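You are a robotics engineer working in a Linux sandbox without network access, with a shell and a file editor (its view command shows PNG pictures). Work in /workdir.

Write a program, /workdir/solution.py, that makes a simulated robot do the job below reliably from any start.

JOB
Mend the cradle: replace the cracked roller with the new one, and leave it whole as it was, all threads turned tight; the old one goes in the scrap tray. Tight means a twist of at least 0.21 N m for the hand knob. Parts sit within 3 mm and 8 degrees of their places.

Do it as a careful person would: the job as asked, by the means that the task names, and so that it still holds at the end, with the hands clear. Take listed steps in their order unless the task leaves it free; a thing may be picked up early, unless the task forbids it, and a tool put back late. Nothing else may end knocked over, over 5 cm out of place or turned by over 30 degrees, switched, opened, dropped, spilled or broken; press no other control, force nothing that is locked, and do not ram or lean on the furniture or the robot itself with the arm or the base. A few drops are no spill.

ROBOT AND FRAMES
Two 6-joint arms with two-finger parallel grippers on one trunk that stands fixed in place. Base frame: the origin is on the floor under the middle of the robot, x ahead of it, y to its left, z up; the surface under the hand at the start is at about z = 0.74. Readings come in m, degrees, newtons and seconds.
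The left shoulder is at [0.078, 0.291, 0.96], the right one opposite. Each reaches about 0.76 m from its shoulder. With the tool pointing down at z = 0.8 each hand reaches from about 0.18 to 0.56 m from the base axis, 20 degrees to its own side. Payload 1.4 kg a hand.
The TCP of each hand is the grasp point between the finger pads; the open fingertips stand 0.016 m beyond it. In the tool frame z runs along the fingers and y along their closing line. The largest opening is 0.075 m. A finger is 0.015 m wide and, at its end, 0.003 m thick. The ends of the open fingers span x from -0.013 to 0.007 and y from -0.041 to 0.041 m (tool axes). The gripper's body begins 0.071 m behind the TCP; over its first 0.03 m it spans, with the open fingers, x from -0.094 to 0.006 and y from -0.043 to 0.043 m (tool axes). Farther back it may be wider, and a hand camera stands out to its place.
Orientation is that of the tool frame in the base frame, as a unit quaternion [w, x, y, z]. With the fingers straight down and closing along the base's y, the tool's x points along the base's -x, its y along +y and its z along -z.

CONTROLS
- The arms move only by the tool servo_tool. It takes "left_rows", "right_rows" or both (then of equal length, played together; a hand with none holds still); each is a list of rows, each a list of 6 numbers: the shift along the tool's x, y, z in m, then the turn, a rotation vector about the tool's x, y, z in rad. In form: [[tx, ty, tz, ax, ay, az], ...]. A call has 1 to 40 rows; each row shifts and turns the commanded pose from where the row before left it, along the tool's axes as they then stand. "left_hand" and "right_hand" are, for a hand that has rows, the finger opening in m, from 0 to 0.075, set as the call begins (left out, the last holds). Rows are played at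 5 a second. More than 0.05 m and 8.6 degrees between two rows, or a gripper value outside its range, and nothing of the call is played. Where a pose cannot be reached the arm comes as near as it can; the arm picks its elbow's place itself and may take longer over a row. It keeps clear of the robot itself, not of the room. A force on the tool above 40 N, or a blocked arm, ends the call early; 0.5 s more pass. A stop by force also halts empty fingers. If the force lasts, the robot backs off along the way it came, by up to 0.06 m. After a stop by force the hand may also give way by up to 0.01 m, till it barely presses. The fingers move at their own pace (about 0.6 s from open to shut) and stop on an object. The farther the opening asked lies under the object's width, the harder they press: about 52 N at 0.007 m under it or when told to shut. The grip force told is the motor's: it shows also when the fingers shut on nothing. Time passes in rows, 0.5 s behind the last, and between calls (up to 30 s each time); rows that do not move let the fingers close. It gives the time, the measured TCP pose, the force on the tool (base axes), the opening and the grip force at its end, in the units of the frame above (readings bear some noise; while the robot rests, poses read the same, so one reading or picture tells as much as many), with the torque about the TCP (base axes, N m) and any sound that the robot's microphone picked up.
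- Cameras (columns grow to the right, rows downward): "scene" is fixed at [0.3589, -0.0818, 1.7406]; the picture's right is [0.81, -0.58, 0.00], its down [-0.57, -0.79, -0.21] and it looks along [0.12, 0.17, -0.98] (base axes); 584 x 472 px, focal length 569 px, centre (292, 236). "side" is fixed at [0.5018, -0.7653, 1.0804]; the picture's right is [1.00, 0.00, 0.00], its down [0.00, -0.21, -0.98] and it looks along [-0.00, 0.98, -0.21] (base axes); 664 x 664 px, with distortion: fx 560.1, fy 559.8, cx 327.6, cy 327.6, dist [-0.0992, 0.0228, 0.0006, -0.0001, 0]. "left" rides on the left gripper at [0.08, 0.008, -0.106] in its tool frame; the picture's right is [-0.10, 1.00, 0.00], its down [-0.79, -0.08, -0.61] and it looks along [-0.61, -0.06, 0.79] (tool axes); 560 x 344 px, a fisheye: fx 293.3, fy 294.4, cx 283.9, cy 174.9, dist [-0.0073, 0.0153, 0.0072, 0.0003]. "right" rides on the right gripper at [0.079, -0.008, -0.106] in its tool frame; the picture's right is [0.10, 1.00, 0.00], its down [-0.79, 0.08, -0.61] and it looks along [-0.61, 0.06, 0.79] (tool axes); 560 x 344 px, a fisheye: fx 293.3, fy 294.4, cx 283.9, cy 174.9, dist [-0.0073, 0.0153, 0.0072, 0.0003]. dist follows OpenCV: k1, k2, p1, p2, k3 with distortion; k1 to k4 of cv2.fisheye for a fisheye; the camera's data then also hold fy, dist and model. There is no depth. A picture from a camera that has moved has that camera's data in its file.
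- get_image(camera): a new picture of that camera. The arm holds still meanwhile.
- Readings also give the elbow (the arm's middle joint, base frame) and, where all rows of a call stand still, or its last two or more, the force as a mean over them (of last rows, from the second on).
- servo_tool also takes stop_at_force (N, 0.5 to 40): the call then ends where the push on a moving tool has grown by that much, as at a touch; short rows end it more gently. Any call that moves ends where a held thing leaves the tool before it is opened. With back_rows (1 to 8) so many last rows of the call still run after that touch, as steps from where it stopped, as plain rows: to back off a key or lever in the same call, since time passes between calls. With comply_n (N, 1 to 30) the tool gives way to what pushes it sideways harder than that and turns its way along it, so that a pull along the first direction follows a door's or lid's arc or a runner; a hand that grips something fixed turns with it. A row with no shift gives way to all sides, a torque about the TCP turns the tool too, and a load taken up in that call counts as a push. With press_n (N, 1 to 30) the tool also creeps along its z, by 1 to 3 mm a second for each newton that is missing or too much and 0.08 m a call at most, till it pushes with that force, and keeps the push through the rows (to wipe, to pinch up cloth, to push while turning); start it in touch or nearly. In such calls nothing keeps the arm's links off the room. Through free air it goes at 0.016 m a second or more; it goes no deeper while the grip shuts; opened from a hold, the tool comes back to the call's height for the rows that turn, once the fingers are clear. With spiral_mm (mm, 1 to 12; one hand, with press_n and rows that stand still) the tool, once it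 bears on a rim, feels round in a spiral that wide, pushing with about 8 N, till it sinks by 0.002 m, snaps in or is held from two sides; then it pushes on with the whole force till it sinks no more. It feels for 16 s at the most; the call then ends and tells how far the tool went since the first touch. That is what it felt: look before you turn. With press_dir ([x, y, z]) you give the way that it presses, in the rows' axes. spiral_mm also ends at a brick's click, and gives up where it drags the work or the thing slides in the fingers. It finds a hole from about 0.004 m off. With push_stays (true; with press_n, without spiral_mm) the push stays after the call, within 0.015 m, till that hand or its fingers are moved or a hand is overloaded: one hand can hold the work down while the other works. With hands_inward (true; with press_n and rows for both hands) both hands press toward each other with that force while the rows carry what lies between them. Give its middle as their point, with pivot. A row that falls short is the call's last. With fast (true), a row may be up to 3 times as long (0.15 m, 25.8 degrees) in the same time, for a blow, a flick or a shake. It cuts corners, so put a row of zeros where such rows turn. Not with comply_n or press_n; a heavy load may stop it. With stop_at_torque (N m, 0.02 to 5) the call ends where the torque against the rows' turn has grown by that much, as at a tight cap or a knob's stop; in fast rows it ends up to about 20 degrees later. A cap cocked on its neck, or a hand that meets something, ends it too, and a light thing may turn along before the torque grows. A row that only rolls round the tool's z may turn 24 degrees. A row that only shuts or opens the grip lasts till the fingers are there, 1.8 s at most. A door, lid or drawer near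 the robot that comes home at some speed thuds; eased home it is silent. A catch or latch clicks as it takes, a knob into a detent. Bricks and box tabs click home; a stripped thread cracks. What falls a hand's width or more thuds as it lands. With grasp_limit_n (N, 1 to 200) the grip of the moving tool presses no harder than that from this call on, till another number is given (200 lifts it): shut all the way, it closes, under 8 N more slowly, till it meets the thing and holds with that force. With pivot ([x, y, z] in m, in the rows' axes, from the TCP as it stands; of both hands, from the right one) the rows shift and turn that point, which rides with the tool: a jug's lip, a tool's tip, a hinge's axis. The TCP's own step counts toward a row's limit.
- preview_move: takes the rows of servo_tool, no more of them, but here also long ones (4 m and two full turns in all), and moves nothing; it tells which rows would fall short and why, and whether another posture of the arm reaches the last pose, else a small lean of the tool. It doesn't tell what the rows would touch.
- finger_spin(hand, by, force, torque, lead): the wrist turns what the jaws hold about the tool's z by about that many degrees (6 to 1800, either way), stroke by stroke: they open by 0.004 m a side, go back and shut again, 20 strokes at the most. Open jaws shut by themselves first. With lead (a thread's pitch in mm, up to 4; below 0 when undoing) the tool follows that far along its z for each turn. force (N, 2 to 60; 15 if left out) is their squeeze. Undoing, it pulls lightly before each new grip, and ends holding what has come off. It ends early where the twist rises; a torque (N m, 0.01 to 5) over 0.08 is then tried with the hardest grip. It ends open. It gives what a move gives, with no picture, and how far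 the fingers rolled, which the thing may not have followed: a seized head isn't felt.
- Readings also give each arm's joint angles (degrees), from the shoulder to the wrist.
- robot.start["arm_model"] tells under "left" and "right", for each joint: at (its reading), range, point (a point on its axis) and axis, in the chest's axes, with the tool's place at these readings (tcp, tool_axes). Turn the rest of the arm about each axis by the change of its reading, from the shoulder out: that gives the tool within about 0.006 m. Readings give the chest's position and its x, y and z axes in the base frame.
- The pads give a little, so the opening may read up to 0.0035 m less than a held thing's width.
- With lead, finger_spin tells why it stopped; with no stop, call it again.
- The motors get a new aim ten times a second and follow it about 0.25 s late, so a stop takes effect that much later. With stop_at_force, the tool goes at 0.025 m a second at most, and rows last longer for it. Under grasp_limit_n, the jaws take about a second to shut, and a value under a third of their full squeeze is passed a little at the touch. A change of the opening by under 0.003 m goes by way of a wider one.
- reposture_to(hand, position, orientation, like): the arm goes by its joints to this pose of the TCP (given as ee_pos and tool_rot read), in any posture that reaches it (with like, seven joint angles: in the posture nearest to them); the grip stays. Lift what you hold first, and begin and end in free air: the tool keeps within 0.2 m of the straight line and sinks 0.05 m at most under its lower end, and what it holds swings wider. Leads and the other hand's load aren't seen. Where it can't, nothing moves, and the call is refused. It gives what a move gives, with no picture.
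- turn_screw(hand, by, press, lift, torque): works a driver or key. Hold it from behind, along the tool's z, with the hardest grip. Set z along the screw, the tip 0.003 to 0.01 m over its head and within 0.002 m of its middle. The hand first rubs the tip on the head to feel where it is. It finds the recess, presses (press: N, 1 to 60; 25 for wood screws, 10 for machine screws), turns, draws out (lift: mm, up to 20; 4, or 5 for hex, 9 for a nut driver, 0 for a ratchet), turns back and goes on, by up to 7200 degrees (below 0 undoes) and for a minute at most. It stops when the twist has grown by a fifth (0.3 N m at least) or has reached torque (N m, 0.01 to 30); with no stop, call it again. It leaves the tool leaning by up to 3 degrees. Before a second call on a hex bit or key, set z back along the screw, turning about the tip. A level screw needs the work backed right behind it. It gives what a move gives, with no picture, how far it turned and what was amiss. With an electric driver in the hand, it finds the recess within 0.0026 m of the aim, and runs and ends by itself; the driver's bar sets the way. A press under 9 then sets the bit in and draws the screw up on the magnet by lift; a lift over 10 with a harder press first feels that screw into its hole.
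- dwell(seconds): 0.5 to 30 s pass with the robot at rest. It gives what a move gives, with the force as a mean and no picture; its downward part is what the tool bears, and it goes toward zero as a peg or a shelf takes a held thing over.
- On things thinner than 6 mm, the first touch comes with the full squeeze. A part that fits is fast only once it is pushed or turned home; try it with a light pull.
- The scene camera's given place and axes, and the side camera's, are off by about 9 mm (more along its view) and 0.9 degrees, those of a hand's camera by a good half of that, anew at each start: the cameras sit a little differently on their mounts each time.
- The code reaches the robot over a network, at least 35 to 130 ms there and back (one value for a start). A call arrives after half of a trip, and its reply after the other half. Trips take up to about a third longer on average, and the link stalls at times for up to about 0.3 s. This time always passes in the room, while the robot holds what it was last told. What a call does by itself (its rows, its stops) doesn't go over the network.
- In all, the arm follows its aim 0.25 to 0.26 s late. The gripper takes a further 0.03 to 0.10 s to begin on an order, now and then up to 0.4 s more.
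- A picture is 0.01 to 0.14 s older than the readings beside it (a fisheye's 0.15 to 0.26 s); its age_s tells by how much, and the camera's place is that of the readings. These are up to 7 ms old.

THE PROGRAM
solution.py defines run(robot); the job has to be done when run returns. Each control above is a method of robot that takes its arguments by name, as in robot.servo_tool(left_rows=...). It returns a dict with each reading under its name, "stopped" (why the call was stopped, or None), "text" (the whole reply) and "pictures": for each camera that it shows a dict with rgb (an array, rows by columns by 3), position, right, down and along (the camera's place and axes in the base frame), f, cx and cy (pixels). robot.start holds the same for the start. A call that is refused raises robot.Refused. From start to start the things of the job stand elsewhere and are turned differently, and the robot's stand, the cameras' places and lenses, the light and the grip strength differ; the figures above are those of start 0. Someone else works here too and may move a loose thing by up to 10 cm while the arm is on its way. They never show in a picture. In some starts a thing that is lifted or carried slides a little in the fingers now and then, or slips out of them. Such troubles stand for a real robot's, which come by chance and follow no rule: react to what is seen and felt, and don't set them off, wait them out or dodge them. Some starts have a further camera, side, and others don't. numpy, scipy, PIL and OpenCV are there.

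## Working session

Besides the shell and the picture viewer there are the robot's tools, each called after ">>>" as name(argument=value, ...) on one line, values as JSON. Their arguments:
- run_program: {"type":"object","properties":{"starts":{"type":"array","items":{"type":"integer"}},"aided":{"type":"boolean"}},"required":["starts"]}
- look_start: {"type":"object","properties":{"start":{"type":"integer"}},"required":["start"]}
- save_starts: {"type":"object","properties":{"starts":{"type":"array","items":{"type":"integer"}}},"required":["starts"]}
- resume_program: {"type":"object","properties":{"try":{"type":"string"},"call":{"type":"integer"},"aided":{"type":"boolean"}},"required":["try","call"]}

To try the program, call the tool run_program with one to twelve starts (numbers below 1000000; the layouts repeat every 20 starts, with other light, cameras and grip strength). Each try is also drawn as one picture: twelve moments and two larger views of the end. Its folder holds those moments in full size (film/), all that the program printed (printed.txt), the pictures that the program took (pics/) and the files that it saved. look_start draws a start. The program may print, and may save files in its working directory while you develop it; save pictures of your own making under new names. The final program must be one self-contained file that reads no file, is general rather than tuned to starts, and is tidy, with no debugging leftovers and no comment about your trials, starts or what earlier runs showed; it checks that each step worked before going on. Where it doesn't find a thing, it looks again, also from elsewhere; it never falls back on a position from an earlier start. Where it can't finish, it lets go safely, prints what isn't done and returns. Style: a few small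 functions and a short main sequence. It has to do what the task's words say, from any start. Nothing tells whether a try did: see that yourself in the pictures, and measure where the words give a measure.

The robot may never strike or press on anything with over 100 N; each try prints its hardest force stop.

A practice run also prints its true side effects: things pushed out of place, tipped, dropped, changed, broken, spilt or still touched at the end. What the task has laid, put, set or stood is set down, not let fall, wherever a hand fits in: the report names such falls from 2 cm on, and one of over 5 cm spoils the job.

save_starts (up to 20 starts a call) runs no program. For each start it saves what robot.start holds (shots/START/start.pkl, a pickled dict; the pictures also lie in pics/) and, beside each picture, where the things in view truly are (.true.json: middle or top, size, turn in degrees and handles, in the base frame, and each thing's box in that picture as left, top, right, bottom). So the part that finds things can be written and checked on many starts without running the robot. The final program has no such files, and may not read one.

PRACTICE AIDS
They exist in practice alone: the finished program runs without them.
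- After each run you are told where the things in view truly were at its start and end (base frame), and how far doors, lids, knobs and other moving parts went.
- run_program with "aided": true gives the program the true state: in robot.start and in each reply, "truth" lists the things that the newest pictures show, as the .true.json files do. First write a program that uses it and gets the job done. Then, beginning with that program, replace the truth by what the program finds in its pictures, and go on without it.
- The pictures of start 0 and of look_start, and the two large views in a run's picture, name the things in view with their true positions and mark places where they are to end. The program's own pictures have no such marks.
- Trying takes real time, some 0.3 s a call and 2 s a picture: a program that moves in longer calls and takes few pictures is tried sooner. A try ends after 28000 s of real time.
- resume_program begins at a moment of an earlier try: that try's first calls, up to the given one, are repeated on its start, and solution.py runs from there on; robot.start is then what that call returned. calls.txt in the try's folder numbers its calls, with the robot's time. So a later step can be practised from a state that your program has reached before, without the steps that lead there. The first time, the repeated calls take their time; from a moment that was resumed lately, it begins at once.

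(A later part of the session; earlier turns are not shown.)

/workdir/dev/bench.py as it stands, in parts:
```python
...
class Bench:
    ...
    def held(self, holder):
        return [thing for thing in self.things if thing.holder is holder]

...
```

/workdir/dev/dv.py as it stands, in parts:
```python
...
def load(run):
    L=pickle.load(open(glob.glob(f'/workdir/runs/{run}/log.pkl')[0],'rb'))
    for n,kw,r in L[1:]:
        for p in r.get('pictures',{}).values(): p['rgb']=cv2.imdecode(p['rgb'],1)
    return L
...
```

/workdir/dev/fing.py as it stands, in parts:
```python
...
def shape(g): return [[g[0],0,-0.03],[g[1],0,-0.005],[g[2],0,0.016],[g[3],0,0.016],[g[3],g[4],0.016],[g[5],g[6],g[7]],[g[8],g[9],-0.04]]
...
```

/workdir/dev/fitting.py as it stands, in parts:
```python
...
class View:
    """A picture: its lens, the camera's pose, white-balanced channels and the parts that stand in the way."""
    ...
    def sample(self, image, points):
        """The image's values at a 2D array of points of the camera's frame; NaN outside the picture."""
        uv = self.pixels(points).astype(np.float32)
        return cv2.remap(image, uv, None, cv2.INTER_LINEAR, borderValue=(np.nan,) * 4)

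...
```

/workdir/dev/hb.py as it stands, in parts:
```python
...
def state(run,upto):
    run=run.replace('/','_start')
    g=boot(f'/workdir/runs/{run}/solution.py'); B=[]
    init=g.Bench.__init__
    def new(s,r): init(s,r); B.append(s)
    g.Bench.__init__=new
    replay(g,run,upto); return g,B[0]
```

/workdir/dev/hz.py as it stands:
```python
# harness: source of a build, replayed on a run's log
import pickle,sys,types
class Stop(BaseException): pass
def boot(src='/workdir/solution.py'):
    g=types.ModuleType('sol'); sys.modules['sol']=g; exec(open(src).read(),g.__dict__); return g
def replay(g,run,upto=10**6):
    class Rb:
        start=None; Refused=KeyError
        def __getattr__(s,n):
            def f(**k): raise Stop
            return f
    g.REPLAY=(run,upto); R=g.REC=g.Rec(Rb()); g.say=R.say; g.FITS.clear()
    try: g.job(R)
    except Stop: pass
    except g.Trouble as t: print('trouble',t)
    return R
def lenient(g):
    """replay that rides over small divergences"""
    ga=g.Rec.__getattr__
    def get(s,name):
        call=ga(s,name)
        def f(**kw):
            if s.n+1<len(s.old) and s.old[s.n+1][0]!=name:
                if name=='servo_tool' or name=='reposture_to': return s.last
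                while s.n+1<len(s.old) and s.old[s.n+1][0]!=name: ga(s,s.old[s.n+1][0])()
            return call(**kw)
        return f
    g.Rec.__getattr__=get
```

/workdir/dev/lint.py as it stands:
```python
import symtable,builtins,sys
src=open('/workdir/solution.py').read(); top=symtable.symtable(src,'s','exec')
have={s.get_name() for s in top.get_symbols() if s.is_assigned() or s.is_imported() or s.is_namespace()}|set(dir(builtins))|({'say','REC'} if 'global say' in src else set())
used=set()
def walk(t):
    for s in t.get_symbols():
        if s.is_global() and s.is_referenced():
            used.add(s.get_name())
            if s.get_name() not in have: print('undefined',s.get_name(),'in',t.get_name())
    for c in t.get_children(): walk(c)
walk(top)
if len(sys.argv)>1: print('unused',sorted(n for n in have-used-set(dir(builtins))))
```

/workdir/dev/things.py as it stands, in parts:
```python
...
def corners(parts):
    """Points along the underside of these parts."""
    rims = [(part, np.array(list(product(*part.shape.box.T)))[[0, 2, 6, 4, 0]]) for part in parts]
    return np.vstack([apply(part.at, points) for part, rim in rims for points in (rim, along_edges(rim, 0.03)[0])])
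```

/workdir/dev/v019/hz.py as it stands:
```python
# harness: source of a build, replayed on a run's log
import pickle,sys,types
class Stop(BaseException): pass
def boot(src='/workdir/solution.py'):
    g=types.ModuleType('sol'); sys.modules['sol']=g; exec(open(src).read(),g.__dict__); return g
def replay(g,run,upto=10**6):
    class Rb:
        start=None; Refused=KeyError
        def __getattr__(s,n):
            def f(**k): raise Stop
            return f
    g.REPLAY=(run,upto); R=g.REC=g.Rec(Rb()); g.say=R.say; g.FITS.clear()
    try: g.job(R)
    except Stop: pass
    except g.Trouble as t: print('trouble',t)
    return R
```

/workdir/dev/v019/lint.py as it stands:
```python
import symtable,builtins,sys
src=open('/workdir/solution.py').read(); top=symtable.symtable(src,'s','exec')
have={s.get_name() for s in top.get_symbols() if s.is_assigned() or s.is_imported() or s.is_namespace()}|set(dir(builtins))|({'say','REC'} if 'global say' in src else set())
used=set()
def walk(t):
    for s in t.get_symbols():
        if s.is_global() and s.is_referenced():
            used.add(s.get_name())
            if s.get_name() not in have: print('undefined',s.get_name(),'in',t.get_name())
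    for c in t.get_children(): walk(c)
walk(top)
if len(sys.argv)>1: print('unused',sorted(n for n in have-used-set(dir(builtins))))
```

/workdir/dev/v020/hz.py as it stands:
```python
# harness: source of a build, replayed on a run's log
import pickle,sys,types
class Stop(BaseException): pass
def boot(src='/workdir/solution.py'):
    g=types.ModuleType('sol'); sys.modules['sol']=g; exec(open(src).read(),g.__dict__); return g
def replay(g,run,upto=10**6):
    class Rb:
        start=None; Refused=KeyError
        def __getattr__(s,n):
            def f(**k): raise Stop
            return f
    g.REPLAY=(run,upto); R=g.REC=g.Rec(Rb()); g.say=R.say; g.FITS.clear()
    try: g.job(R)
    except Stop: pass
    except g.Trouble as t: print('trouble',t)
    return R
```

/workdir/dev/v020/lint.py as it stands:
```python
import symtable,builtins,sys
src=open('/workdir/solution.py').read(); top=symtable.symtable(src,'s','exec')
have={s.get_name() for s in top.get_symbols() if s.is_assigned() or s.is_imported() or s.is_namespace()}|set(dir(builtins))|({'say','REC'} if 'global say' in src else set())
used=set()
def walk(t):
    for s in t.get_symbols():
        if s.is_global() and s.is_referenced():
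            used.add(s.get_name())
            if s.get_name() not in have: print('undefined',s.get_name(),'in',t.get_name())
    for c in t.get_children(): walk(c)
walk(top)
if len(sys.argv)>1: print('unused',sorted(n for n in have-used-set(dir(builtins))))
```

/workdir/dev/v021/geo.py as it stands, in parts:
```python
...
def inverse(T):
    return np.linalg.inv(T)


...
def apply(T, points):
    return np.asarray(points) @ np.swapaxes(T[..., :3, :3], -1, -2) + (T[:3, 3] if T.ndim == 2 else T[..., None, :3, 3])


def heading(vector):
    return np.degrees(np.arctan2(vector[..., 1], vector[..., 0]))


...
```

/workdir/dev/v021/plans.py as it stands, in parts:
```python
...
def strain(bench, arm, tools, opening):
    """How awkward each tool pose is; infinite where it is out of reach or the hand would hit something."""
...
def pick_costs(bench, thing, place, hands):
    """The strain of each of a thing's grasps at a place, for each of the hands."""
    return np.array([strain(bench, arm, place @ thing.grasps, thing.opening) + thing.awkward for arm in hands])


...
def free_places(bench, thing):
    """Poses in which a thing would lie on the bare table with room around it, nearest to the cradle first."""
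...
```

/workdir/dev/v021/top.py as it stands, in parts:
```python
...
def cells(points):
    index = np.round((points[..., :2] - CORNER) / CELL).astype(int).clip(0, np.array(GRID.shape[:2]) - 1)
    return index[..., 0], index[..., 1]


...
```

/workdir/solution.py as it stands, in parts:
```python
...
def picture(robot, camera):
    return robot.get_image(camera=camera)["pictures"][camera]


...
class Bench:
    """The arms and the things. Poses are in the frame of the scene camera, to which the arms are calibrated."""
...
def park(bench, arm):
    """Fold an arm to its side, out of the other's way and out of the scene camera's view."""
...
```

```bash
cd /workdir/dev; cat job.py rec.py hb.py nn.sh ovs.py ev.py dry.py ed.py
```

```text
# ------------------------------------------------------------------ the job

def get_ready(bench):
    """Find the things and calibrate the arms that can get at the cradle."""
    bench.survey()
    hands = [arm for arm in bench.arms if np.linalg.norm((bench.cradle.at[:3, 3] - arm.told.points[0])[:2]) < 0.66]
    bench.hands = [arm for arm in hands if calibrate(bench, arm)]
    if not bench.hands:
        raise Trouble("the cradle is out of reach")
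    bench.tray_first = bench.tray.at


def room_from_trunk(bench, places):
    """How far a roller that is lowered to these places stays from the trunk."""
    return apply(inverse(bench.trunk.at) @ places, bench.old.feet)[..., 0].min(-1) - SLAB.box[1, 0]


def draw_tray_out(bench):
    """If the tray stands under the trunk, draw it a little way out by its rim."""
    tray, first = bench.tray, bench.tray_first
    way = (apply(first, [0, 0.043 * np.sign(first[0, 1]), 0]) - tray.at[:3, 3]) * [1, 1, 0]
    if room_from_trunk(bench, tray.at) < 0.012 and 0.015 < np.linalg.norm(way) < 0.05:
        hand, grasp = best_of(pick_costs(bench, tray, tray.at, bench.hands), "reach the scrap tray")
        arm = bench.hands[hand]
        reach_for(bench, arm, tray, tray.grasps[grasp])
        arm.grip(0.01)
        arm.follow(arm.line(shift(*way) @ arm.pose, 0.005))
        tray.at = shift(*way) @ tray.at
        let_go(arm, tray)
        bench.survey()


def lay_out(bench):
    """Keep a place free for the frame. If the new roller can only be had by an awkward grasp, lay it where it can
    be taken well."""
    clear_away(bench, bench.new)
    bench.kept = grown(under(placed(plan_aside(bench, bench.frame)[2], bench.frame.parts)), 0.02)
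    goals = shift(z=0.02) @ bench.seat(bench.new)[None]
    say("   direct %.1f" % carry_costs(bench, bench.new, goals).min())  #D
    if carry_costs(bench, bench.new, goals).min() > 5:
        bring_near(bench, bench.new, goals)


def in_tray(bench):
    old = inverse(bench.tray.at) @ bench.old.pose
    return (abs(old[:2, 3]) < 0.04).all() and abs(old[1, 1]) > 0.8


def scrap_old_roller(bench):
    old = bench.old
    if in_tray(bench):
        return
    spots = np.array([shift(x, y, old.height + 0.004) for x, y in [(0, 0), *circle(0.011, 4)]])
    room = room_from_trunk(bench, bench.tray.at @ spots)
    goals = spots[room >= min(0.025, room.max())]
    fetch(bench, old, bench.tray.at @ goals)
    index, turn = best_turn(bench, old, bench.tray.at @ goals)
    travel(bench, old.holder, shift(z=0.06) @ bench.tray.at @ goals[index] @ old.turns[turn] @ inverse(old.at))
    bench.look(old.holder, bench.tray, span=45)
    set_down(bench, old, *(bench.tray.at @ spot @ old.turns[turn] for spot in (goals[index], spots[0])))
    if not in_tray(bench):
        raise Trouble("the cracked roller is not in the tray")


def put_back(bench, thing):
    """Fit the new roller or the frame into the cradle."""
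    fetch(bench, thing, bench.seat(thing)[None])
    arm = thing.holder
    insert(bench, thing, thing.turns[best_turn(bench, thing, bench.seat(thing)[None])[1]])
    bench.fitted(thing)
    let_go(arm, thing)
    say("   put", in_cradle(bench, thing))  #D


def look_over(bench):
    """With the hands clear, see that the cradle is whole and that the cracked roller still lies in the tray."""
    bench.survey()
    if not in_tray(bench):
        scrap_old_roller(bench)
        bench.survey()


def free_hand(bench, arm):
    """Get a hand empty and clear. What has slipped out is lost; what does not follow a pull sits in the cradle."""
    arm.hold()
    for load in bench.held(arm):
        if not load.width[0] < arm.width < load.width[1]:
            load.lose()
        elif np.linalg.norm((load.pose - bench.seat(load))[:3, 3]) < 0.02 and not arm.pull():
            bench.fitted(load)
    if not bench.held(arm) and arm.opening < 0.02:
        arm.release(min(OPEN, arm.width + 0.014))
    arm.rise(0.03)
    for load in bench.held(arm):
        lay_aside(bench, load)


def attempt(bench, step, *arguments, tries=5):
    """Do a step; after trouble, free the hands, look at the table anew and do it again. Tells whether it got done."""
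    for count in range(tries):
        try:
            say("STEP", step.__name__)  #D
            if count:
                for arm in bench.arms:
                    if not arm.parked:
                        free_hand(bench, arm)
                bench.survey()
            step(bench, *arguments)
            return True
        except (Trouble, bench.robot.Refused) as trouble:
            say("TROUBLE", trouble)  #D
            print("Trouble:", trouble)
    return False


def give_up(bench):
    """Put down what the hands hold, if need be where they are, and get them clear."""
    for arm in bench.arms:
        if not arm.parked:
            with suppress(Trouble, bench.robot.Refused):
                free_hand(bench, arm)
            with suppress(Trouble, bench.robot.Refused):
                for load in bench.held(arm):
                    arm.settle(0.3)
                    load.lose()
                    let_go(arm, load)
                park(bench, arm)


def job(robot):
    bench = Bench(robot)
    first, second = bench.knobs
    steps = {"find the cradle and its parts": (get_ready,),
             "make the scrap tray ready": (draw_tray_out,),
             "lay the new roller ready": (lay_out,),
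             "unscrew the first knob": (unscrew, first),
             "unscrew the second knob": (unscrew, second),
             "lift the frame off": (clear_away, bench.frame),
             "lay the cracked roller in the scrap tray": (scrap_old_roller,),
             "put the new roller in": (put_back, bench.new),
             "put the frame back": (put_back, bench.frame),
             "set the second knob on": (start_thread, second),
             "set the first knob on": (start_thread, first),
             "tighten the first knob": (tighten, first),
             "tighten the second knob": (tighten, second),
             "look the work over": (look_over,)}
    for done, step in enumerate(steps.values()):
        if not attempt(bench, *step):
            give_up(bench)
            print("Not done:", "; ".join(list(steps)[done:]))
            return
    print("The cradle is mended.")

import pickle, glob, os
np.set_printoptions(precision=2, suppress=True, linewidth=200)
REPLAY = None
class Rec:
    def __init__(s, robot):
        s.robot = robot; s.start = robot.start; s.Refused = robot.Refused; s.notes = []; s.truth = {}; s.t = 0; s.n = 0; s.old = []
        if REPLAY:
            s.old = pickle.load(open(f"/workdir/runs/{REPLAY[0]}/log.pkl", "rb"))[:REPLAY[1] + 1]; s.start = s.old[0][2]
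        s.log = [("start", {}, s.start)]
        s.take(s.start)
    def take(s, r):
        s.t = r.get("time_s", s.t)
        if "truth" in r: s.truth = r["truth"]
        if "left_ee_pos" in r: s.last = r
    def __getattr__(s, name):
        def call(**kw):
            s.n += 1
            if s.n < len(s.old):
                n0, kw0, r2 = s.old[s.n]; assert n0 == name, f"replay differs at {s.n}: {n0} {name}"
                s.log.append(s.old[s.n]); r = dict(r2)
                if r.get("pictures"): r["pictures"] = {c: {**p, "rgb": cv2.imdecode(p["rgb"], 1)} for c, p in r["pictures"].items()}
                s.take(r); return r
            r = getattr(s.robot, name)(**kw); s.take(r)
            r2 = dict(r)
            if r.get("pictures"):
                r2["pictures"] = {c: {**p, "rgb": cv2.imencode(".png", p["rgb"], [cv2.IMWRITE_PNG_COMPRESSION, 1])[1]} for c, p in r["pictures"].items()}
            s.log.append((name, kw, r2))
            if r.get("stopped"): s.say("STOP", r["stopped"])
            return r
        return call
    def say(s, *a):
        s.notes.append(f"[{s.n} {s.t:.0f}s] " + " ".join(str(x) for x in a))
    def dump(s):
        pickle.dump(s.log, open("log.pkl", "wb")); pickle.dump(FITS, open("fits.pkl", "wb")); open("notes.txt", "w").write("\n".join(s.notes) + "\n")
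def things(R, name): return [t for t in R.truth if t["name"] == name]
def err(A, B): return np.r_[(A[:3, 3] - B[:3, 3]) * 1000, np.degrees(rotvec(A @ inverse(B)))]
def true_of(bench, thing, T=None):
    names = {"cradle": "roller cradle", "new roller": "roller"}
    c = things(REC, names.get(thing.name, thing.name))
    if not c: return None
    T = thing.pose if T is None else T
    return min(c, key=lambda t: np.linalg.norm(np.array(t["centre"]) - T[:3, 3]))
def versus(bench, thing, T=None):
    T = thing.pose if T is None else T
    t = true_of(bench, thing, T)
    if t is None: return ""
    return "| truth-me %s yaw %.0f foot %.3f tilt %s" % (((np.array(t["centre"][:2]) - T[:2, 3]) * 1000).round(), (t["yaw"] - heading(T[:, 1]) + 180) % 180 - 90, t["foot_top_z"][0], t["tilt"])
def in_cradle(bench, thing):
    t, c = true_of(bench, thing), true_of(bench, bench.cradle)
    if t is None or c is None: return ""
    yaw = c["yaw"] + 180 * round((heading(bench.cradle.at[:, 0]) - c["yaw"]) / 180)
    p = apply(inverse(shift(*c["centre"][:2], TABLE) @ yawed(yaw) @ bench.seats[thing]), t["centre"]) - [0, 0, {"hand knob": .008, "keeper frame": .015}.get(thing.name, 0)]
    return "%s yaw %.0f tilt %s" % ((p * 1000).round(1), (t["yaw"] - c["yaw"] + 90) % 180 - 90, t["tilt"])
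FITS = []
def shot(view, found):
    parts = placed(inverse(view.pose) @ found.pose, found.parts); hiding = placed(inverse(view.pose), view.hiding)
    uv = [view.pixels(visible_outline(view, p, parts + list(hiding))[0]) for p in parts if p.paint]
    FITS.append((REC.n, np.vstack(uv).astype(np.float32)))
def run(robot):
    global say, REC
    R = REC = Rec(robot); say = R.say
    try: job(R)
    except Exception:
        import traceback; R.say(traceback.format_exc()); print(traceback.format_exc().split("\n")[-2][-120:])
    R.dump()
# bench state of a run at a call, with the run's own code
from hz import *
import numpy as np,os
os.chdir('/tmp')
def state(run,upto):
    run=run.replace('/','_start')
    g=boot(f'/workdir/runs/{run}/solution.py'); B=[]
    init=g.Bench.__init__
    def new(s,r): init(s,r); B.append(s)
    g.Bench.__init__=new
    replay(g,run,upto); return g,B[0]
#!/bin/bash
# nn.sh run/start from to [pattern to drop]
awk -F'[][ ]' -v a=$2 -v b=$3 '($2>=a && $2<=b)' /workdir/runs/${1/\//_start}/notes.txt | grep -v -E "${4:-land|sink|travel| cal |stroke |STOP|arrived|risen}" | sed -e 's/ [0-9]*s\] */] /' -e 's/  */ /g' | cut -c1-${5:-150}
# python ovs.py scale cols run:call run:call ...
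exec(open('/workdir/dev/dv.py').read())
sc=float(sys.argv[1]); ims=[]; C={}
for a in sys.argv[3:]:
    run,n=a.split(':'); n=int(n); run=run.replace('/','_start')
    if run not in C: C={run:(pickle.load(open(f'/workdir/runs/{run}/log.pkl','rb')),pickle.load(open(f'/workdir/runs/{run}/fits.pkl','rb')))}
    L,F=C[run]
    while not L[n][2].get('pictures'): n-=1
    p=list(L[n][2]['pictures'].values())[0]; im=cv2.imdecode(p['rgb'],1)[...,::-1]; k0=344/im.shape[0]; s=sc*k0; im=cv2.resize(im,None,fx=s,fy=s,interpolation=cv2.INTER_CUBIC)
    for k,(m,uv) in enumerate([f for f in F if f[0]==n]):
        for u in uv: cv2.circle(im,tuple(((u+.5)*s*16-8).astype(int)),12,[(0,0,255),(255,255,0)][k%2],-1,cv2.LINE_AA,4)
    W,H=int(560*sc),int(344*sc); o=np.zeros((H,W,3),np.uint8); o[:min(H,im.shape[0]),:min(W,im.shape[1])]=im[:H,:W]
    ims.append(cv2.putText(o,f'{run[9:]}:{n}',(5,15),0,.6,(0,0,255),2))
grid(ims,int(sys.argv[2]))
# python ev.py <run number>: outcome of aided runs from the last truth
import pickle,sys,glob,re,numpy as np
np.set_printoptions(precision=0,suppress=True,linewidth=200)
for d in sorted(glob.glob(f'/workdir/runs/{sys.argv[1]}_start*'),key=lambda d:int(d.split('start')[1])):
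    try: N=open(d+'/notes.txt').read().split('\n')
    except: print(d,'no notes'); continue
    tr=[re.sub(r' \d+s\] TROUBLE','',x)[:75] for x in N if 'TROUBLE' in x]
    print(d.split('start')[1],N[-2].split(']')[0],open(d+'/printed.txt').read().strip().split('\n')[-1][:70],'| sweeps',sum('swept' in x for x in N),'sets',sum('turned' in x for x in N),'spirals',sum(' spiral' in x and 'STOP' not in x for x in N),'hovers',sum('above' in x for x in N))
    for t in tr[:int(sys.argv[2]) if len(sys.argv)>2 else 4]: print('      ',t)
# planner dry run: real scene picture, kinematic arms, no hand looks
import sys,time,os
exec(open('/workdir/dev/fake.py').read().split("if __name__")[0])
S=pickle.load(open('/workdir/dev/parked.pkl','rb'))
def grid(ims,cols,name='/workdir/v/a.png'):
    while len(ims)%cols: ims.append(ims[0]*0)
    cv2.imwrite(name,np.vstack([np.hstack(ims[i:i+cols]) for i in range(0,len(ims),cols)]))
_sv=Bench.survey
Bench.survey=lambda b:_sv(b) if b.cradle.at is None else None
Bench.look=lambda *a,**k:None
calibrate=lambda b,a:True
check_grip=lambda *a:None
Arm.settle=lambda s,d:s.follow(s.line(shift(z=-.012)@s.pose))
Arm.land=lambda s,T,*a,**k:s.follow(s.line(T))
Arm.pull=lambda a,h=0:bool(sys._getframe(1).f_code.co_name=='unscrew')
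tighten=lambda b,k:None
def insert(b,t,turn,*a):
    hover(b,t,turn,0); t.holder.land(b.seat(t)@turn@inverse(t.at))
def attempt(b,step,*a):
    global B; B=b; say('STEP',step.__name__); step(b,*a)
    for t in b.held(None):
        cv2.polylines(IM(),[np.array(cells(apply(t.at,corners(t.parts[:1])[:5]))).T[:,::-1].astype(np.int32)],True,(0,0,255),1)
    return True
def IM():
    global im
    if im is None:
        v=View(F.start['pictures']['scene']); im=np.nan_to_num(v.sample(F.start['pictures']['scene']['rgb'].astype(np.float32),apply(inverse(v.pose),GRID+TABLE*UP)))[...,::-1].astype(np.uint8).copy()
        im[B.bare]=im[B.bare]*[1,1,.6]
        for p in B.leaflet: cv2.polylines(im,[np.array(cells(apply(p.at,[[-.24,0,0],[.24,0,0],[.24,.3,0],[-.24,.3,0]]))).T[:,::-1].astype(np.int32)],True,(255,0,0),1)
    return im
os.chdir('/tmp'); ims=[]
for i in map(int,sys.argv[2:]):
    F=Fake(i); im=None
    if i in S: F.start['pictures']['scene']=S[i][0]
    t=time.time(); run(F); N=open('notes.txt').read().split('\n')
    if sys.argv[1]=='v': print('\n'.join(N))
    else: print(i,'%.0fs'%(time.time()-t),' '.join(x.split('] ')[1].strip().replace('plan ','').replace('the ','').replace('strokes','S').replace('hand knob','K').replace('keeper frame','F').replace('to its place','').replace('roller','R')+';' for x in N if any(k in x for k in(' plan ','strokes ','direct')) and '] ' in x))
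    ims.append(cv2.putText(IM()[::-1,::-1][20:260,60:420].copy(),str(i),(3,14),0,.5,(0,0,255),1))
grid(ims,5 if len(ims)>12 else 4)
def sub(f,a,b,n=1):
    s=open(f).read(); assert s.count(a)>=1,(f,a); open(f,'w').write(s.replace(a,b) if n==0 else s.replace(a,b,n))
def cut(f,a,b,new):
    s=open(f).read(); i=s.index(a); j=s.index(b,i+1) if b else len(s); open(f,'w').write(s[:i]+new+s[j:])
```

```bash
cd /workdir/dev; ./nn.sh 023/22 0 90 'land|sink|STOP|arrived|risen' 150 | head -70
```

```text
[0] STEP get_ready
[1] travel left [969.95 0. 60. ] [ 98. 516.76 1020. ]
[4] travel right [970.16 0. 60. ] [ 98. -516.56 1020. ]
[7] find cradle 0.03 1.73 z 0 | truth-me [-0. -2.] yaw 0 foot 0.740 tilt 0
[7] find scrap tray 0.03 1.58 z 0 
[7] find new roller 0.03 1.75 z 24 | truth-me [ 2. -3.] yaw -1 foot 0.735 tilt 11
[8] travel left [985.61 150. 59.64] [424.65 -23.11 925.61]
[11] sync [ 1.7 -1.7 2.9 -0.57 -0.52 0.1 ]
[14] travel left [916.43 0. 60. ] [444.87 -6.7 892.43]
[19] travel left [907.48 0. 58.31] [476.25 -20.27 902.62]
[24] travel left [914. 0. 60.] [383.48 -28.47 890. ]
[30] travel left [918.18 0. 60. ] [395.32 -30.62 890. ]
[35] travel left [908.87 0. 59.84] [382.26 -27.23 890. ]
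[39] cal 0.83 [ 0.48 22.6 -2.41 4.83 3.19 0.85]
[39] cal 0.84 [-1.44 2. -2.71 0.43 0.45 -0.18]
[39] cal 0.86 [-1.13 1.75 -0.76 0.09 -0.64 0.43]
[39] cal 0.89 [ 0.78 -5.21 3.22 0.35 -0.4 -0.09]
[39] cal 0.81 [ 0.43 -1.39 -0.27 -0.08 0.12 0.15]
[39] cal 0.80 [-2.31 -0.73 -0.87 -0.3 0.49 -0.16]
[39] calib left 6 2.2 [0.48 0.74 2.41 2.39 2.01 0.96] [-22.43 6.31 -15.56]
[40] travel left [996.56 100. 60. ] [ 98. 516.76 1020. ]
[44] travel right [927.51 0. 60. ] [433.84 -45.93 927.51]
[49] travel right [906.46 0. 58.17] [424.4 -21.07 894.46]
[54] travel right [915.45 0. 60. ] [488.34 -49.67 906.65]
[61] travel right [902. 0. 58.54] [382.3 -46.94 890. ]
[67] travel right [909.43 0. 58.84] [422.73 -83.77 890. ]
[72] travel right [910.04 0. 60. ] [380.93 -48.01 890. ]
[77] cal 0.91 [ 7.21 12.88 1.75 2.26 -1.83 -0.3 ]
[77] cal 0.85 [-0.84 0.34 1.81 -0.13 0.15 0.2 ]
[77] cal 0.90 [ 0.27 -1.6 -0.21 -0.66 0.2 -0.3 ]
[77] cal 0.78 [-2.98 -1.39 -1.18 -0.21 0.33 -0.03]
[77] cal 0.87 [ 1.14 0.75 -0.71 0.05 -0.16 -0.03]
[77] cal 0.96 [-2.18 4.2 0.68 0.87 0.03 0.24]
[77] calib right 6 3.3 [-0.5 -0.46 0.26 -2.4 -0.68 -0.16] [ 8.37 -2.07 -0.12]
[77] STEP draw_tray_out
[77] STEP lay_out
[77] TROUBLE no hand can put the keeper frame aside
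[77] STEP lay_out
[80] travel right [909. 0. 30.] [ 98. -516.56 1020. ]
[83] find cradle 0.03 1.68 z -0 | truth-me [-0. -2.] yaw 0 foot 0.740 tilt 0
[83] find scrap tray 0.03 1.61 z 0 
[83] find new roller 0.03 1.76 z 24 | truth-me [ 2. -3.] yaw -1 foot 0.735 tilt 11
[83] TROUBLE no hand can put the keeper frame aside
[83] STEP lay_out
[84] find cradle 0.03 1.66 z 0 | truth-me [-0. -2.] yaw 0 foot 0.740 tilt 0
[84] find scrap tray 0.03 1.60 z 0 
[84] find new roller 0.03 1.76 z 24 | truth-me [ 2. -3.] yaw -1 foot 0.735 tilt 11
[84] TROUBLE no hand can put the keeper frame aside
[84] STEP lay_out
[85] find cradle 0.03 1.66 z 0 | truth-me [ 0. -2.] yaw 0 foot 0.740 tilt 0
[85] find scrap tray 0.03 1.62 z 0 
[85] find new roller 0.03 1.76 z 24 | truth-me [ 2. -3.] yaw -1 foot 0.735 tilt 11
[85] TROUBLE no hand can put the keeper frame aside
[85] STEP lay_out
[86] find cradle 0.03 1.67 z -0 | truth-me [-0. -2.] yaw 0 foot 0.740 tilt 0
[86] find scrap tray 0.03 1.62 z 0 
[86] find new roller 0.03 1.77 z 24 | truth-me [ 2. -3.] yaw -1 foot 0.735 tilt 11
[86] TROUBLE no hand can put the keeper frame aside
```

```bash
cd /workdir/dev; cat > d1.py <<'E'
from hb import *
import cv2,sys
g,b=state(sys.argv[1],int(sys.argv[2]))
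import pickle
L=pickle.load(open('/workdir/runs/'+sys.argv[1].replace('/','_start')+'/log.pkl','rb'))
n=int(sys.argv[2])
while not (L[n][2].get('pictures') and 'scene' in L[n][2]['pictures']): n-=1
p=dict(L[n][2]['pictures']['scene']); 
if p['rgb'].ndim==1 or p['rgb'].shape[1]==1: p['rgb']=cv2.imdecode(p['rgb'],1)
v=g.View(p); im=np.nan_to_num(v.sample(p['rgb'].astype(np.float32),g.apply(g.inverse(v.pose),g.GRID+g.TABLE*g.UP)))[...,::-1].astype(np.uint8).copy()
raw=im.copy()
im[b.bare]=im[b.bare]*[1,1,.6]
for q in b.leaflet: cv2.polylines(im,[np.array(g.cells(g.apply(q.at,[[-.24,0,0],[.24,0,0],[.24,.3,0],[-.24,.3,0]]))).T[:,::-1].astype(np.int32)],True,(255,0,0),1)
for t in b.held(None):
    if t.at is not None: cv2.polylines(im,[np.array(g.cells(g.apply(t.at,g.corners(t.parts[:1])[:5]))).T[:,::-1].astype(np.int32)],True,(0,0,255),1)
o=np.hstack([x[::-1,::-1][20:260,60:420] for x in (raw,im)])
cv2.imwrite('/workdir/v/a.png',cv2.resize(o,None,fx=2,fy=2,interpolation=cv2.INTER_CUBIC))
print([a.side for a in b.hands], b.cradle.at[:3,3], g.heading(b.cradle.at[:,0]))
E
python d1.py 023/22 77
```

```text
Trouble: no hand can put the keeper frame aside
['left', 'right'] [ 0.44 -0.04  0.74] -1.370440472451628
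```

View /workdir/v/a.png

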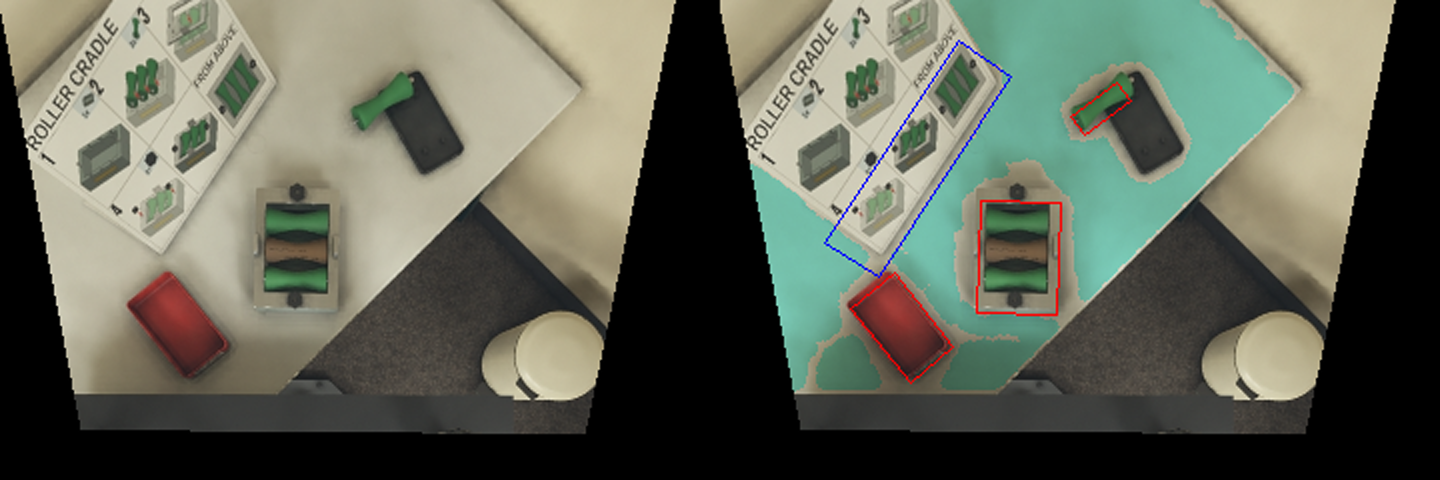

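```bash
cd /workdir/dev; cat > d2.py <<'E'
from hb import *
import cv2,sys
g,b=state(sys.argv[1],int(sys.argv[2]))
np.set_printoptions(precision=2,suppress=True,linewidth=180)
f=b.frame
picks=g.pick_costs(b,f,f.pose,b.hands); print(picks)
places,costs=g.free_places(b,f); print(len(places))
import collections
c=collections.Counter((round(p[0,3],2),round(p[1,3],2)) for p in places); print(sorted(c.items()))
for h in range(2):
    r=np.array([g.strain(b,b.hands[h],places@G,f.opening) for G in f.grasps]); print(h,np.isfinite(r).sum(1))
E
python d2.py 023/22 77; ls /workdir/runs | grep -E "start(2|22|42)$"; for d in $(ls /workdir/runs | grep -E "start(2)$" | tail -2); do echo $d; grep -E "keeper frame" /workdir/runs/$d/notes.txt | head -12 | cut -c1-150; grep -E "travel" /workdir/runs/$d/notes.txt | head -0; done
```

```text
Trouble: no hand can put the keeper frame aside
[[ inf  inf  inf  inf 2.88 1.34  inf  inf  inf  inf  inf  inf  inf 0.44 0.53 0.8  1.07 1.33  inf  inf  inf  inf  inf  inf]
 [0.   0.27 0.53 0.8  1.07 1.33  inf  inf  inf  inf  inf  inf  inf 1.45 0.53 0.8  1.07 1.33  inf  inf  inf  inf  inf  inf]]
1120
[((np.float64(0.88), np.float64(-0.14)), 2), ((np.float64(0.9), np.float64(-0.18)), 2), ((np.float64(0.9), np.float64(-0.16)), 4), ((np.float64(0.9), np.float64(-0.14)), 6), ((np.float64(0.9), np.float64(-0.12)), 4), ((np.float64(0.9), np.float64(-0.1)), 4), ((np.float64(0.9), np.float64(-0.08)), 4), ((np.float64(0.92), np.float64(-0.24)), 4), ((np.float64(0.92), np.float64(-0.22)), 4), ((np.float64(0.92), np.float64(-0.2)), 6), ((np.float64(0.92), np.float64(-0.18)), 6), ((np.float64(0.92), np.float64(-0.16)), 8), ((np.float64(0.92), np.float64(-0.14)), 10), ((np.float64(0.92), np.float64(-0.12)), 12), ((np.float64(0.92), np.float64(-0.1)), 12), ((np.float64(0.92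), np.float64(-0.08)), 6), ((np.float64(0.92), np.float64(-0.06)), 4), ((np.float64(0.94), np.float64(-0.24)), 4), ((np.float64(0.94), np.float64(-0.22)), 6), ((np.float64(0.94), np.float64(-0.2)), 8), ((np.float64(0.94), np.float64(-0.18)), 10), ((np.float64(0.94), np.float64(-0.16)), 14), ((np.float64(0.94), np.float64(-0.14)), 16), ((np.float64(0.94), np.float64(-0.12)), 24), ((np.float64(0.94), np.float64(-0.1)), 24), ((np.float64(0.94), np.float64(-0.08)), 12), ((np.float64(0.94), np.float64(-0.06)), 4), ((np.float64(0.94), np.float64(-0.04)), 2), ((np.float64(0.96), np.float64(-0.24)), 6), ((np.float64(0.96), np.float64(-0.22)), 10), ((np.float64(0.96), np.float64(-0.2)), 18), ((np.float64(0.96), np.float64(-0.18)), 22), ((np.float64(0.96), np.float64(-0.16)), 24), ((np.float64(0.96), np.float64(-0.14)), 24), ((np.float64(0.96), np.float64(-0.12)), 24), ((np.float64(0.96), np.float64(-0.1)), 24), ((np.float64(0.96), np.float64(-0.08)), 24), ((np.float64(0.96), np.float64(-0.06)), 10), ((np.float64(0.96), np.float64(-0.04)), 4), ((np.float64(0.98), np.float64(-0.26)), 4), ((np.float64(0.98), np.float64(-0.24)), 8), ((np.float64(0.98), np.float64(-0.22)), 12), ((np.float64(0.98), np.float64(-0.2)), 24), ((np.float64(0.98), np.float64(-0.18)), 24), ((np.float64(0.98), np.float64(-0.16)), 24), ((np.float64(0.98), np.float64(-0.14)), 24), ((np.float64(0.98), np.float64(-0.12)), 24), ((np.float64(0.98), np.float64(-0.1)), 24), ((np.float64(0.98), np.float64(-0.08)), 24), ((np.float64(0.98), np.float64(-0.06)), 24), ((np.float64(0.98), np.float64(-0.04)), 10), ((np.float64(0.98), np.float64(-0.02)), 4), ((np.float64(1.0), np.float64(-0.24)), 6), ((np.float64(1.0), np.float64(-0.22)), 12), ((np.float64(1.0), np.float64(-0.2)), 20), ((np.float64(1.0), np.float64(-0.18)), 24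), ((np.float64(1.0), np.float64(-0.16)), 24), ((np.float64(1.0), np.float64(-0.14)), 24), ((np.float64(1.0), np.float64(-0.12)), 24), ((np.float64(1.0), np.float64(-0.1)), 24), ((np.float64(1.0), np.float64(-0.08)), 24), ((np.float64(1.0), np.float64(-0.06)), 24), ((np.float64(1.0), np.float64(-0.04)), 18), ((np.float64(1.0), np.float64(-0.02)), 8), ((np.float64(1.0), np.float64(0.0)), 4), ((np.float64(1.02), np.float64(-0.24)), 4), ((np.float64(1.02), np.float64(-0.22)), 8), ((np.float64(1.02), np.float64(-0.2)), 18), ((np.float64(1.02), np.float64(-0.18)), 24), ((np.float64(1.02), np.float64(-0.16)), 24), ((np.float64(1.02), np.float64(-0.14)), 24), ((np.float64(1.02), np.float64(-0.12)), 24), ((np.float64(1.02), np.float64(-0.1)), 24), ((np.float64(1.02), np.float64(-0.08)), 24), ((np.float64(1.02), np.float64(-0.06)), 24), ((np.float64(1.02), np.float64(-0.04)), 24), ((np.float64(1.02), np.float64(-0.02)), 14), ((np.float64(1.02), np.float64(0.0)), 6)]
0 [0 0 0 0 0 0 0 0 0 0 0 0 0 0 0 0 0 0 0 0 0 0 0 0]
1 [0 0 0 0 0 0 0 0 0 0 0 0 0 0 0 0 0 0 0 0 0 0 0 0]
006_start2
007_start2
008_start2
009_start2
010_start2
013_start2
014_start2
015_start2
016_start2
019_start2
020_start2
023_start22
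019_start2
020_start2
[50 112s]    plan put the keeper frame aside 3.6
[292 646s]    plan put the keeper frame aside 3.5
[292 646s] take keeper frame left [-2.1  74.   30.28] tool z [ 0.15 -0.   -0.99] | truth-me [  5. -11.] yaw 0 foot 0.792 tilt 0
[308 682s]    hand keeper frame 0.88 263 [-2.1  -1.16 -1.79 -0.35 -0.61 -0.6 ]
[308 682s]    plan put the keeper frame aside 3.1
[322 712s]    laid keeper frame dz -5.2 | truth-me [ 11. -19.] yaw -1 foot 0.740 tilt 0
[325 714s]    look keeper frame 0.86 374 [-0.65  0.02 -5.73  0.2   0.87 -0.28]
[393 829s]    plan carry the keeper frame to its place 0.6
[393 829s] take keeper frame left [-2.1  74.   30.28] tool z [ 0.11  0.07 -0.99] | truth-me [ 11. -19.] yaw -1 foot 0.740 tilt 0
[397 842s]    look keeper frame 0.87 351 [-1.1   0.16  1.36 -0.28 -0.21  0.16]
[400 845s]    look keeper frame 0.38 376 [ 4.04  2.81 -1.01  0.1  -0.31  0.09]
[400 845s] TROUBLE the keeper frame is not where it was
```

```bash
cd /workdir/dev; ./nn.sh 020/2 300 330 'land|sink|STOP|arrived|risen' 150; python d1.py 020/2 50; cp /workdir/v/a.png /workdir/v/b.png; python d1.py 023/22 77 >/dev/null; python - <<'E'
import cv2,numpy as np
a=cv2.imread('/workdir/v/a.png');b=cv2.imread('/workdir/v/b.png')
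cv2.imwrite('/workdir/v/a.png',np.hstack([b[:,720:],a[:,720:]]))
E
```

```text
[301] width 0.0077 | truth-me [ 5. -12.] yaw -0 foot 0.792 tilt 0
[308] hand keeper frame 0.88 263 [-2.1 -1.16 -1.79 -0.35 -0.61 -0.6 ]
[308] lifted | truth-me [ 6. -12.] yaw -1 foot 0.823 tilt 1
[308] plan put the keeper frame aside 3.1
[308] travel left [1074.23 0. 28.32] [319. 563.13 798.23]
[322] laid keeper frame dz -5.2 | truth-me [ 11. -19.] yaw -1 foot 0.740 tilt 0
[325] look keeper frame 0.86 374 [-0.65 0.02 -5.73 0.2 0.87 -0.28]
[325] STEP scrap_old_roller
[325] plan carry the cracked roller to its place 1.2
[325] take cracked roller right [-0. -3.04 5.47] tool z [-0. 0.26 -0.97] | truth-me [ 5. -12.] yaw -0 foot 0.752 tilt 15
[325] travel left [800.08 0. 29.76] [ 98.2 516.66 1020. ]
[326] travel right [855.41 0. 30. ] [437.52 -48.53 843.41]
[329] look cradle 0.94 494 [-0.13 -2.26 1.85 0.06 -0.98 -0.04]
['left', 'right'] [ 0.44 -0.03  0.74] -0.727724122459129
```

View /workdir/v/a.png

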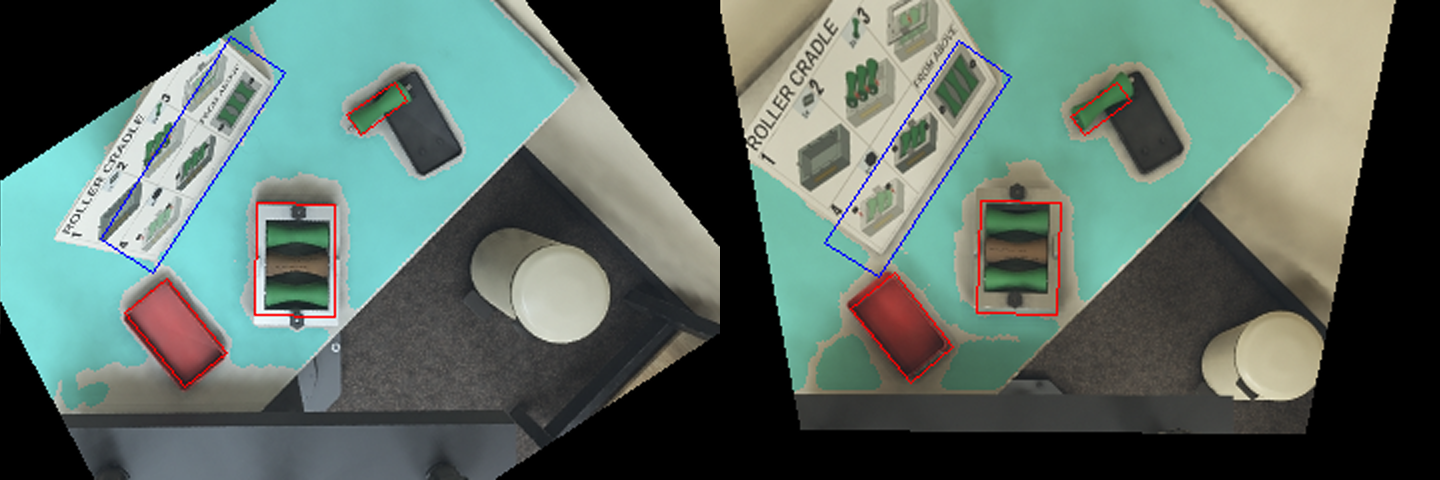

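```bash
cd /workdir/dev; cat build.sh mk.sh fake.py hz.py; python - <<'E'
import pickle
S=pickle.load(open('parked.pkl','rb')); print(sorted(S)); print(type(S[0]),len(S[0]),[type(x) for x in S[0]])
E
ls /workdir/shots; cat ex14.py | head -30; du -sh /workdir/runs; df -h /workdir | tail -1
```

```text
#!/bin/bash
cd /workdir/dev; cat $(for f in "$@"; do echo $f.py; done) > ../solution.py; python -c "import ast;ast.parse(open('../solution.py').read())"
python lint.py
./build.sh head geo chain arm shapes fitting things top eye bench plans moves knobs job rec
# kinematic stand-in for syntax checks
import pickle,sys,json,glob,numpy as np
exec(open('/workdir/solution.py').read())
class Fake:
    class Refused(Exception): pass
    def __init__(s,i):
        s.start=pickle.load(open(f'/workdir/shots/{i}/start.pkl','rb')); s.r=dict(s.start); s.ch={k:Chain(s.start,k) for k in('left','right')}
        T={}
        for f in glob.glob(f'/workdir/shots/{i}/pics/*.true.json'):
            d=json.load(open(f)); d=d['things'] if isinstance(d,dict) else d
            for t in d: T[(t['name'],str(t.get('centre')))]=t
        s.r['truth']=s.start['truth']=list(T.values()); s.q={k:c.rest.copy() for k,c in s.ch.items()}; s.T={k:c.tool.copy() for k,c in s.ch.items()}; s.r['stopped']=None; s.r['text']=''
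    def servo_tool(s,**kw):
        for k in s.ch:
            rows=kw.get(k+'_rows')
            if rows:
                assert len(rows)<=40
                for r in rows:
                    m=3 if kw.get('fast') else 1
                    assert np.linalg.norm(r[:3])<.05*m and np.linalg.norm(r[3:])<.15*m,r
                    s.T[k]=s.T[k]@pose(r[:3],r[3:]); c,ok=s.ch[k].solve(s.T[k],s.q[k],beyond=.1); assert ok
                    s.q[k]=np.clip(s.q[k],c-np.radians([.4,2,1,1.5,1,1]),c+np.radians([.5,1.6,1.2,1.2,1.1,1]))
                T=s.ch[k].forward(s.q[k]); x,y,z,w=Rotation.from_matrix(T[:3,:3]).as_quat()
                s.r={**s.r,k+'_ee_pos':T[:3,3].tolist(),k+'_tool_rot':[w,x,y,z],k+'_joint angles':np.degrees(np.insert(s.q[k],2,0)).tolist(),'time_s':s.r['time_s']+.2*len(rows)+.6,'pictures':{}}
        return s.r
    def dwell(s,**k): return s.r
    def reposture_to(s,hand,position,orientation,like):
        s.T[hand]=pose(position,Rotation.from_quat(np.roll(orientation,-1)).as_rotvec()); return s.r
    def get_image(s,camera): return {'pictures':{camera:s.start['pictures'][camera]}}
if __name__=='__main__':
    import os; os.chdir('/tmp'); run(Fake(int(sys.argv[1]))); print(open('notes.txt').read())
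# harness: source of a build, replayed on a run's log
import pickle,sys,types
class Stop(BaseException): pass
def boot(src='/workdir/solution.py'):
    g=types.ModuleType('sol'); sys.modules['sol']=g; exec(open(src).read(),g.__dict__); return g
def replay(g,run,upto=10**6):
    class Rb:
        start=None; Refused=KeyError
        def __getattr__(s,n):
            def f(**k): raise Stop
            return f
    g.REPLAY=(run,upto); R=g.REC=g.Rec(Rb()); g.say=R.say; g.FITS.clear()
    try: g.job(R)
    except Stop: pass
    except g.Trouble as t: print('trouble',t)
    return R
def lenient(g):
    """replay that rides over small divergences"""
    ga=g.Rec.__getattr__
    def get(s,name):
        call=ga(s,name)
        def f(**kw):
            if s.n+1<len(s.old) and s.old[s.n+1][0]!=name:
                if name=='servo_tool' or name=='reposture_to': return s.last
                while s.n+1<len(s.old) and s.old[s.n+1][0]!=name: ga(s,s.old[s.n+1][0])()
            return call(**kw)
        return f
    g.Rec.__getattr__=get
[0, 1, 2, 3, 4, 5, 6, 7, 8, 9, 10, 11, 12, 13, 14, 15, 16, 17, 19]
<class 'tuple'> 2 [<class 'dict'>, <class 'list'>]
0
1
10
11
12
13
14
15
16
17
18
19
2
3
4
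5
6
7
8
9

def resting(lie):
    return shift(z=np.interp(lie, [0, 90, 180, 270, 360], [0.0105, 0.0144, 0.0053, 0.0144, 0.0105])) @ rolled(lie) @ shift(z=-0.0105)

def upset(bench, knob, lies):
    grasps = np.array([pinch(0.012, 0, -35), pinch(0.012, 180, 45)])
    costs = np.array([strain(bench, arm, knob.pose @ knob.turns[:, None] @ grasps, knob.opening) for arm in bench.hands])
    knob.at = knob.at @ knob.turns[best_of(costs, "upset")[1]]
    for lie in lies: tip(bench, knob, lie)

def right(bench, knob):
    knob.lose(); bench.survey(); stand_up(bench, knob)

def job(robot):
    bench = Bench(robot)
    attempt(bench, get_ready)
    knob = min(bench.knobs, key=lambda k: plan_strokes(bench, k).tilt)
    attempt(bench, unscrew, knob)
    for lies in ((360, 270), (360,)):
        attempt(bench, upset, knob, lies, tries=1)
        attempt(bench, right, knob, tries=3)
    give_up(bench)
2.1G	/workdir/runs
/dev/vda        252G  3.8G   78G   5% /
```

```bash
cd /workdir/dev; cp ../solution.py /tmp/keep.py; cat > ex15.py <<'E'

def job(robot):
    bench = Bench(robot)
    for arm in bench.arms:
        park(bench, arm)
    picture(robot, "scene")
E
./build.sh head geo chain arm shapes fitting things top eye bench plans moves knobs job ex15 rec
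```

```text
(no output)
```

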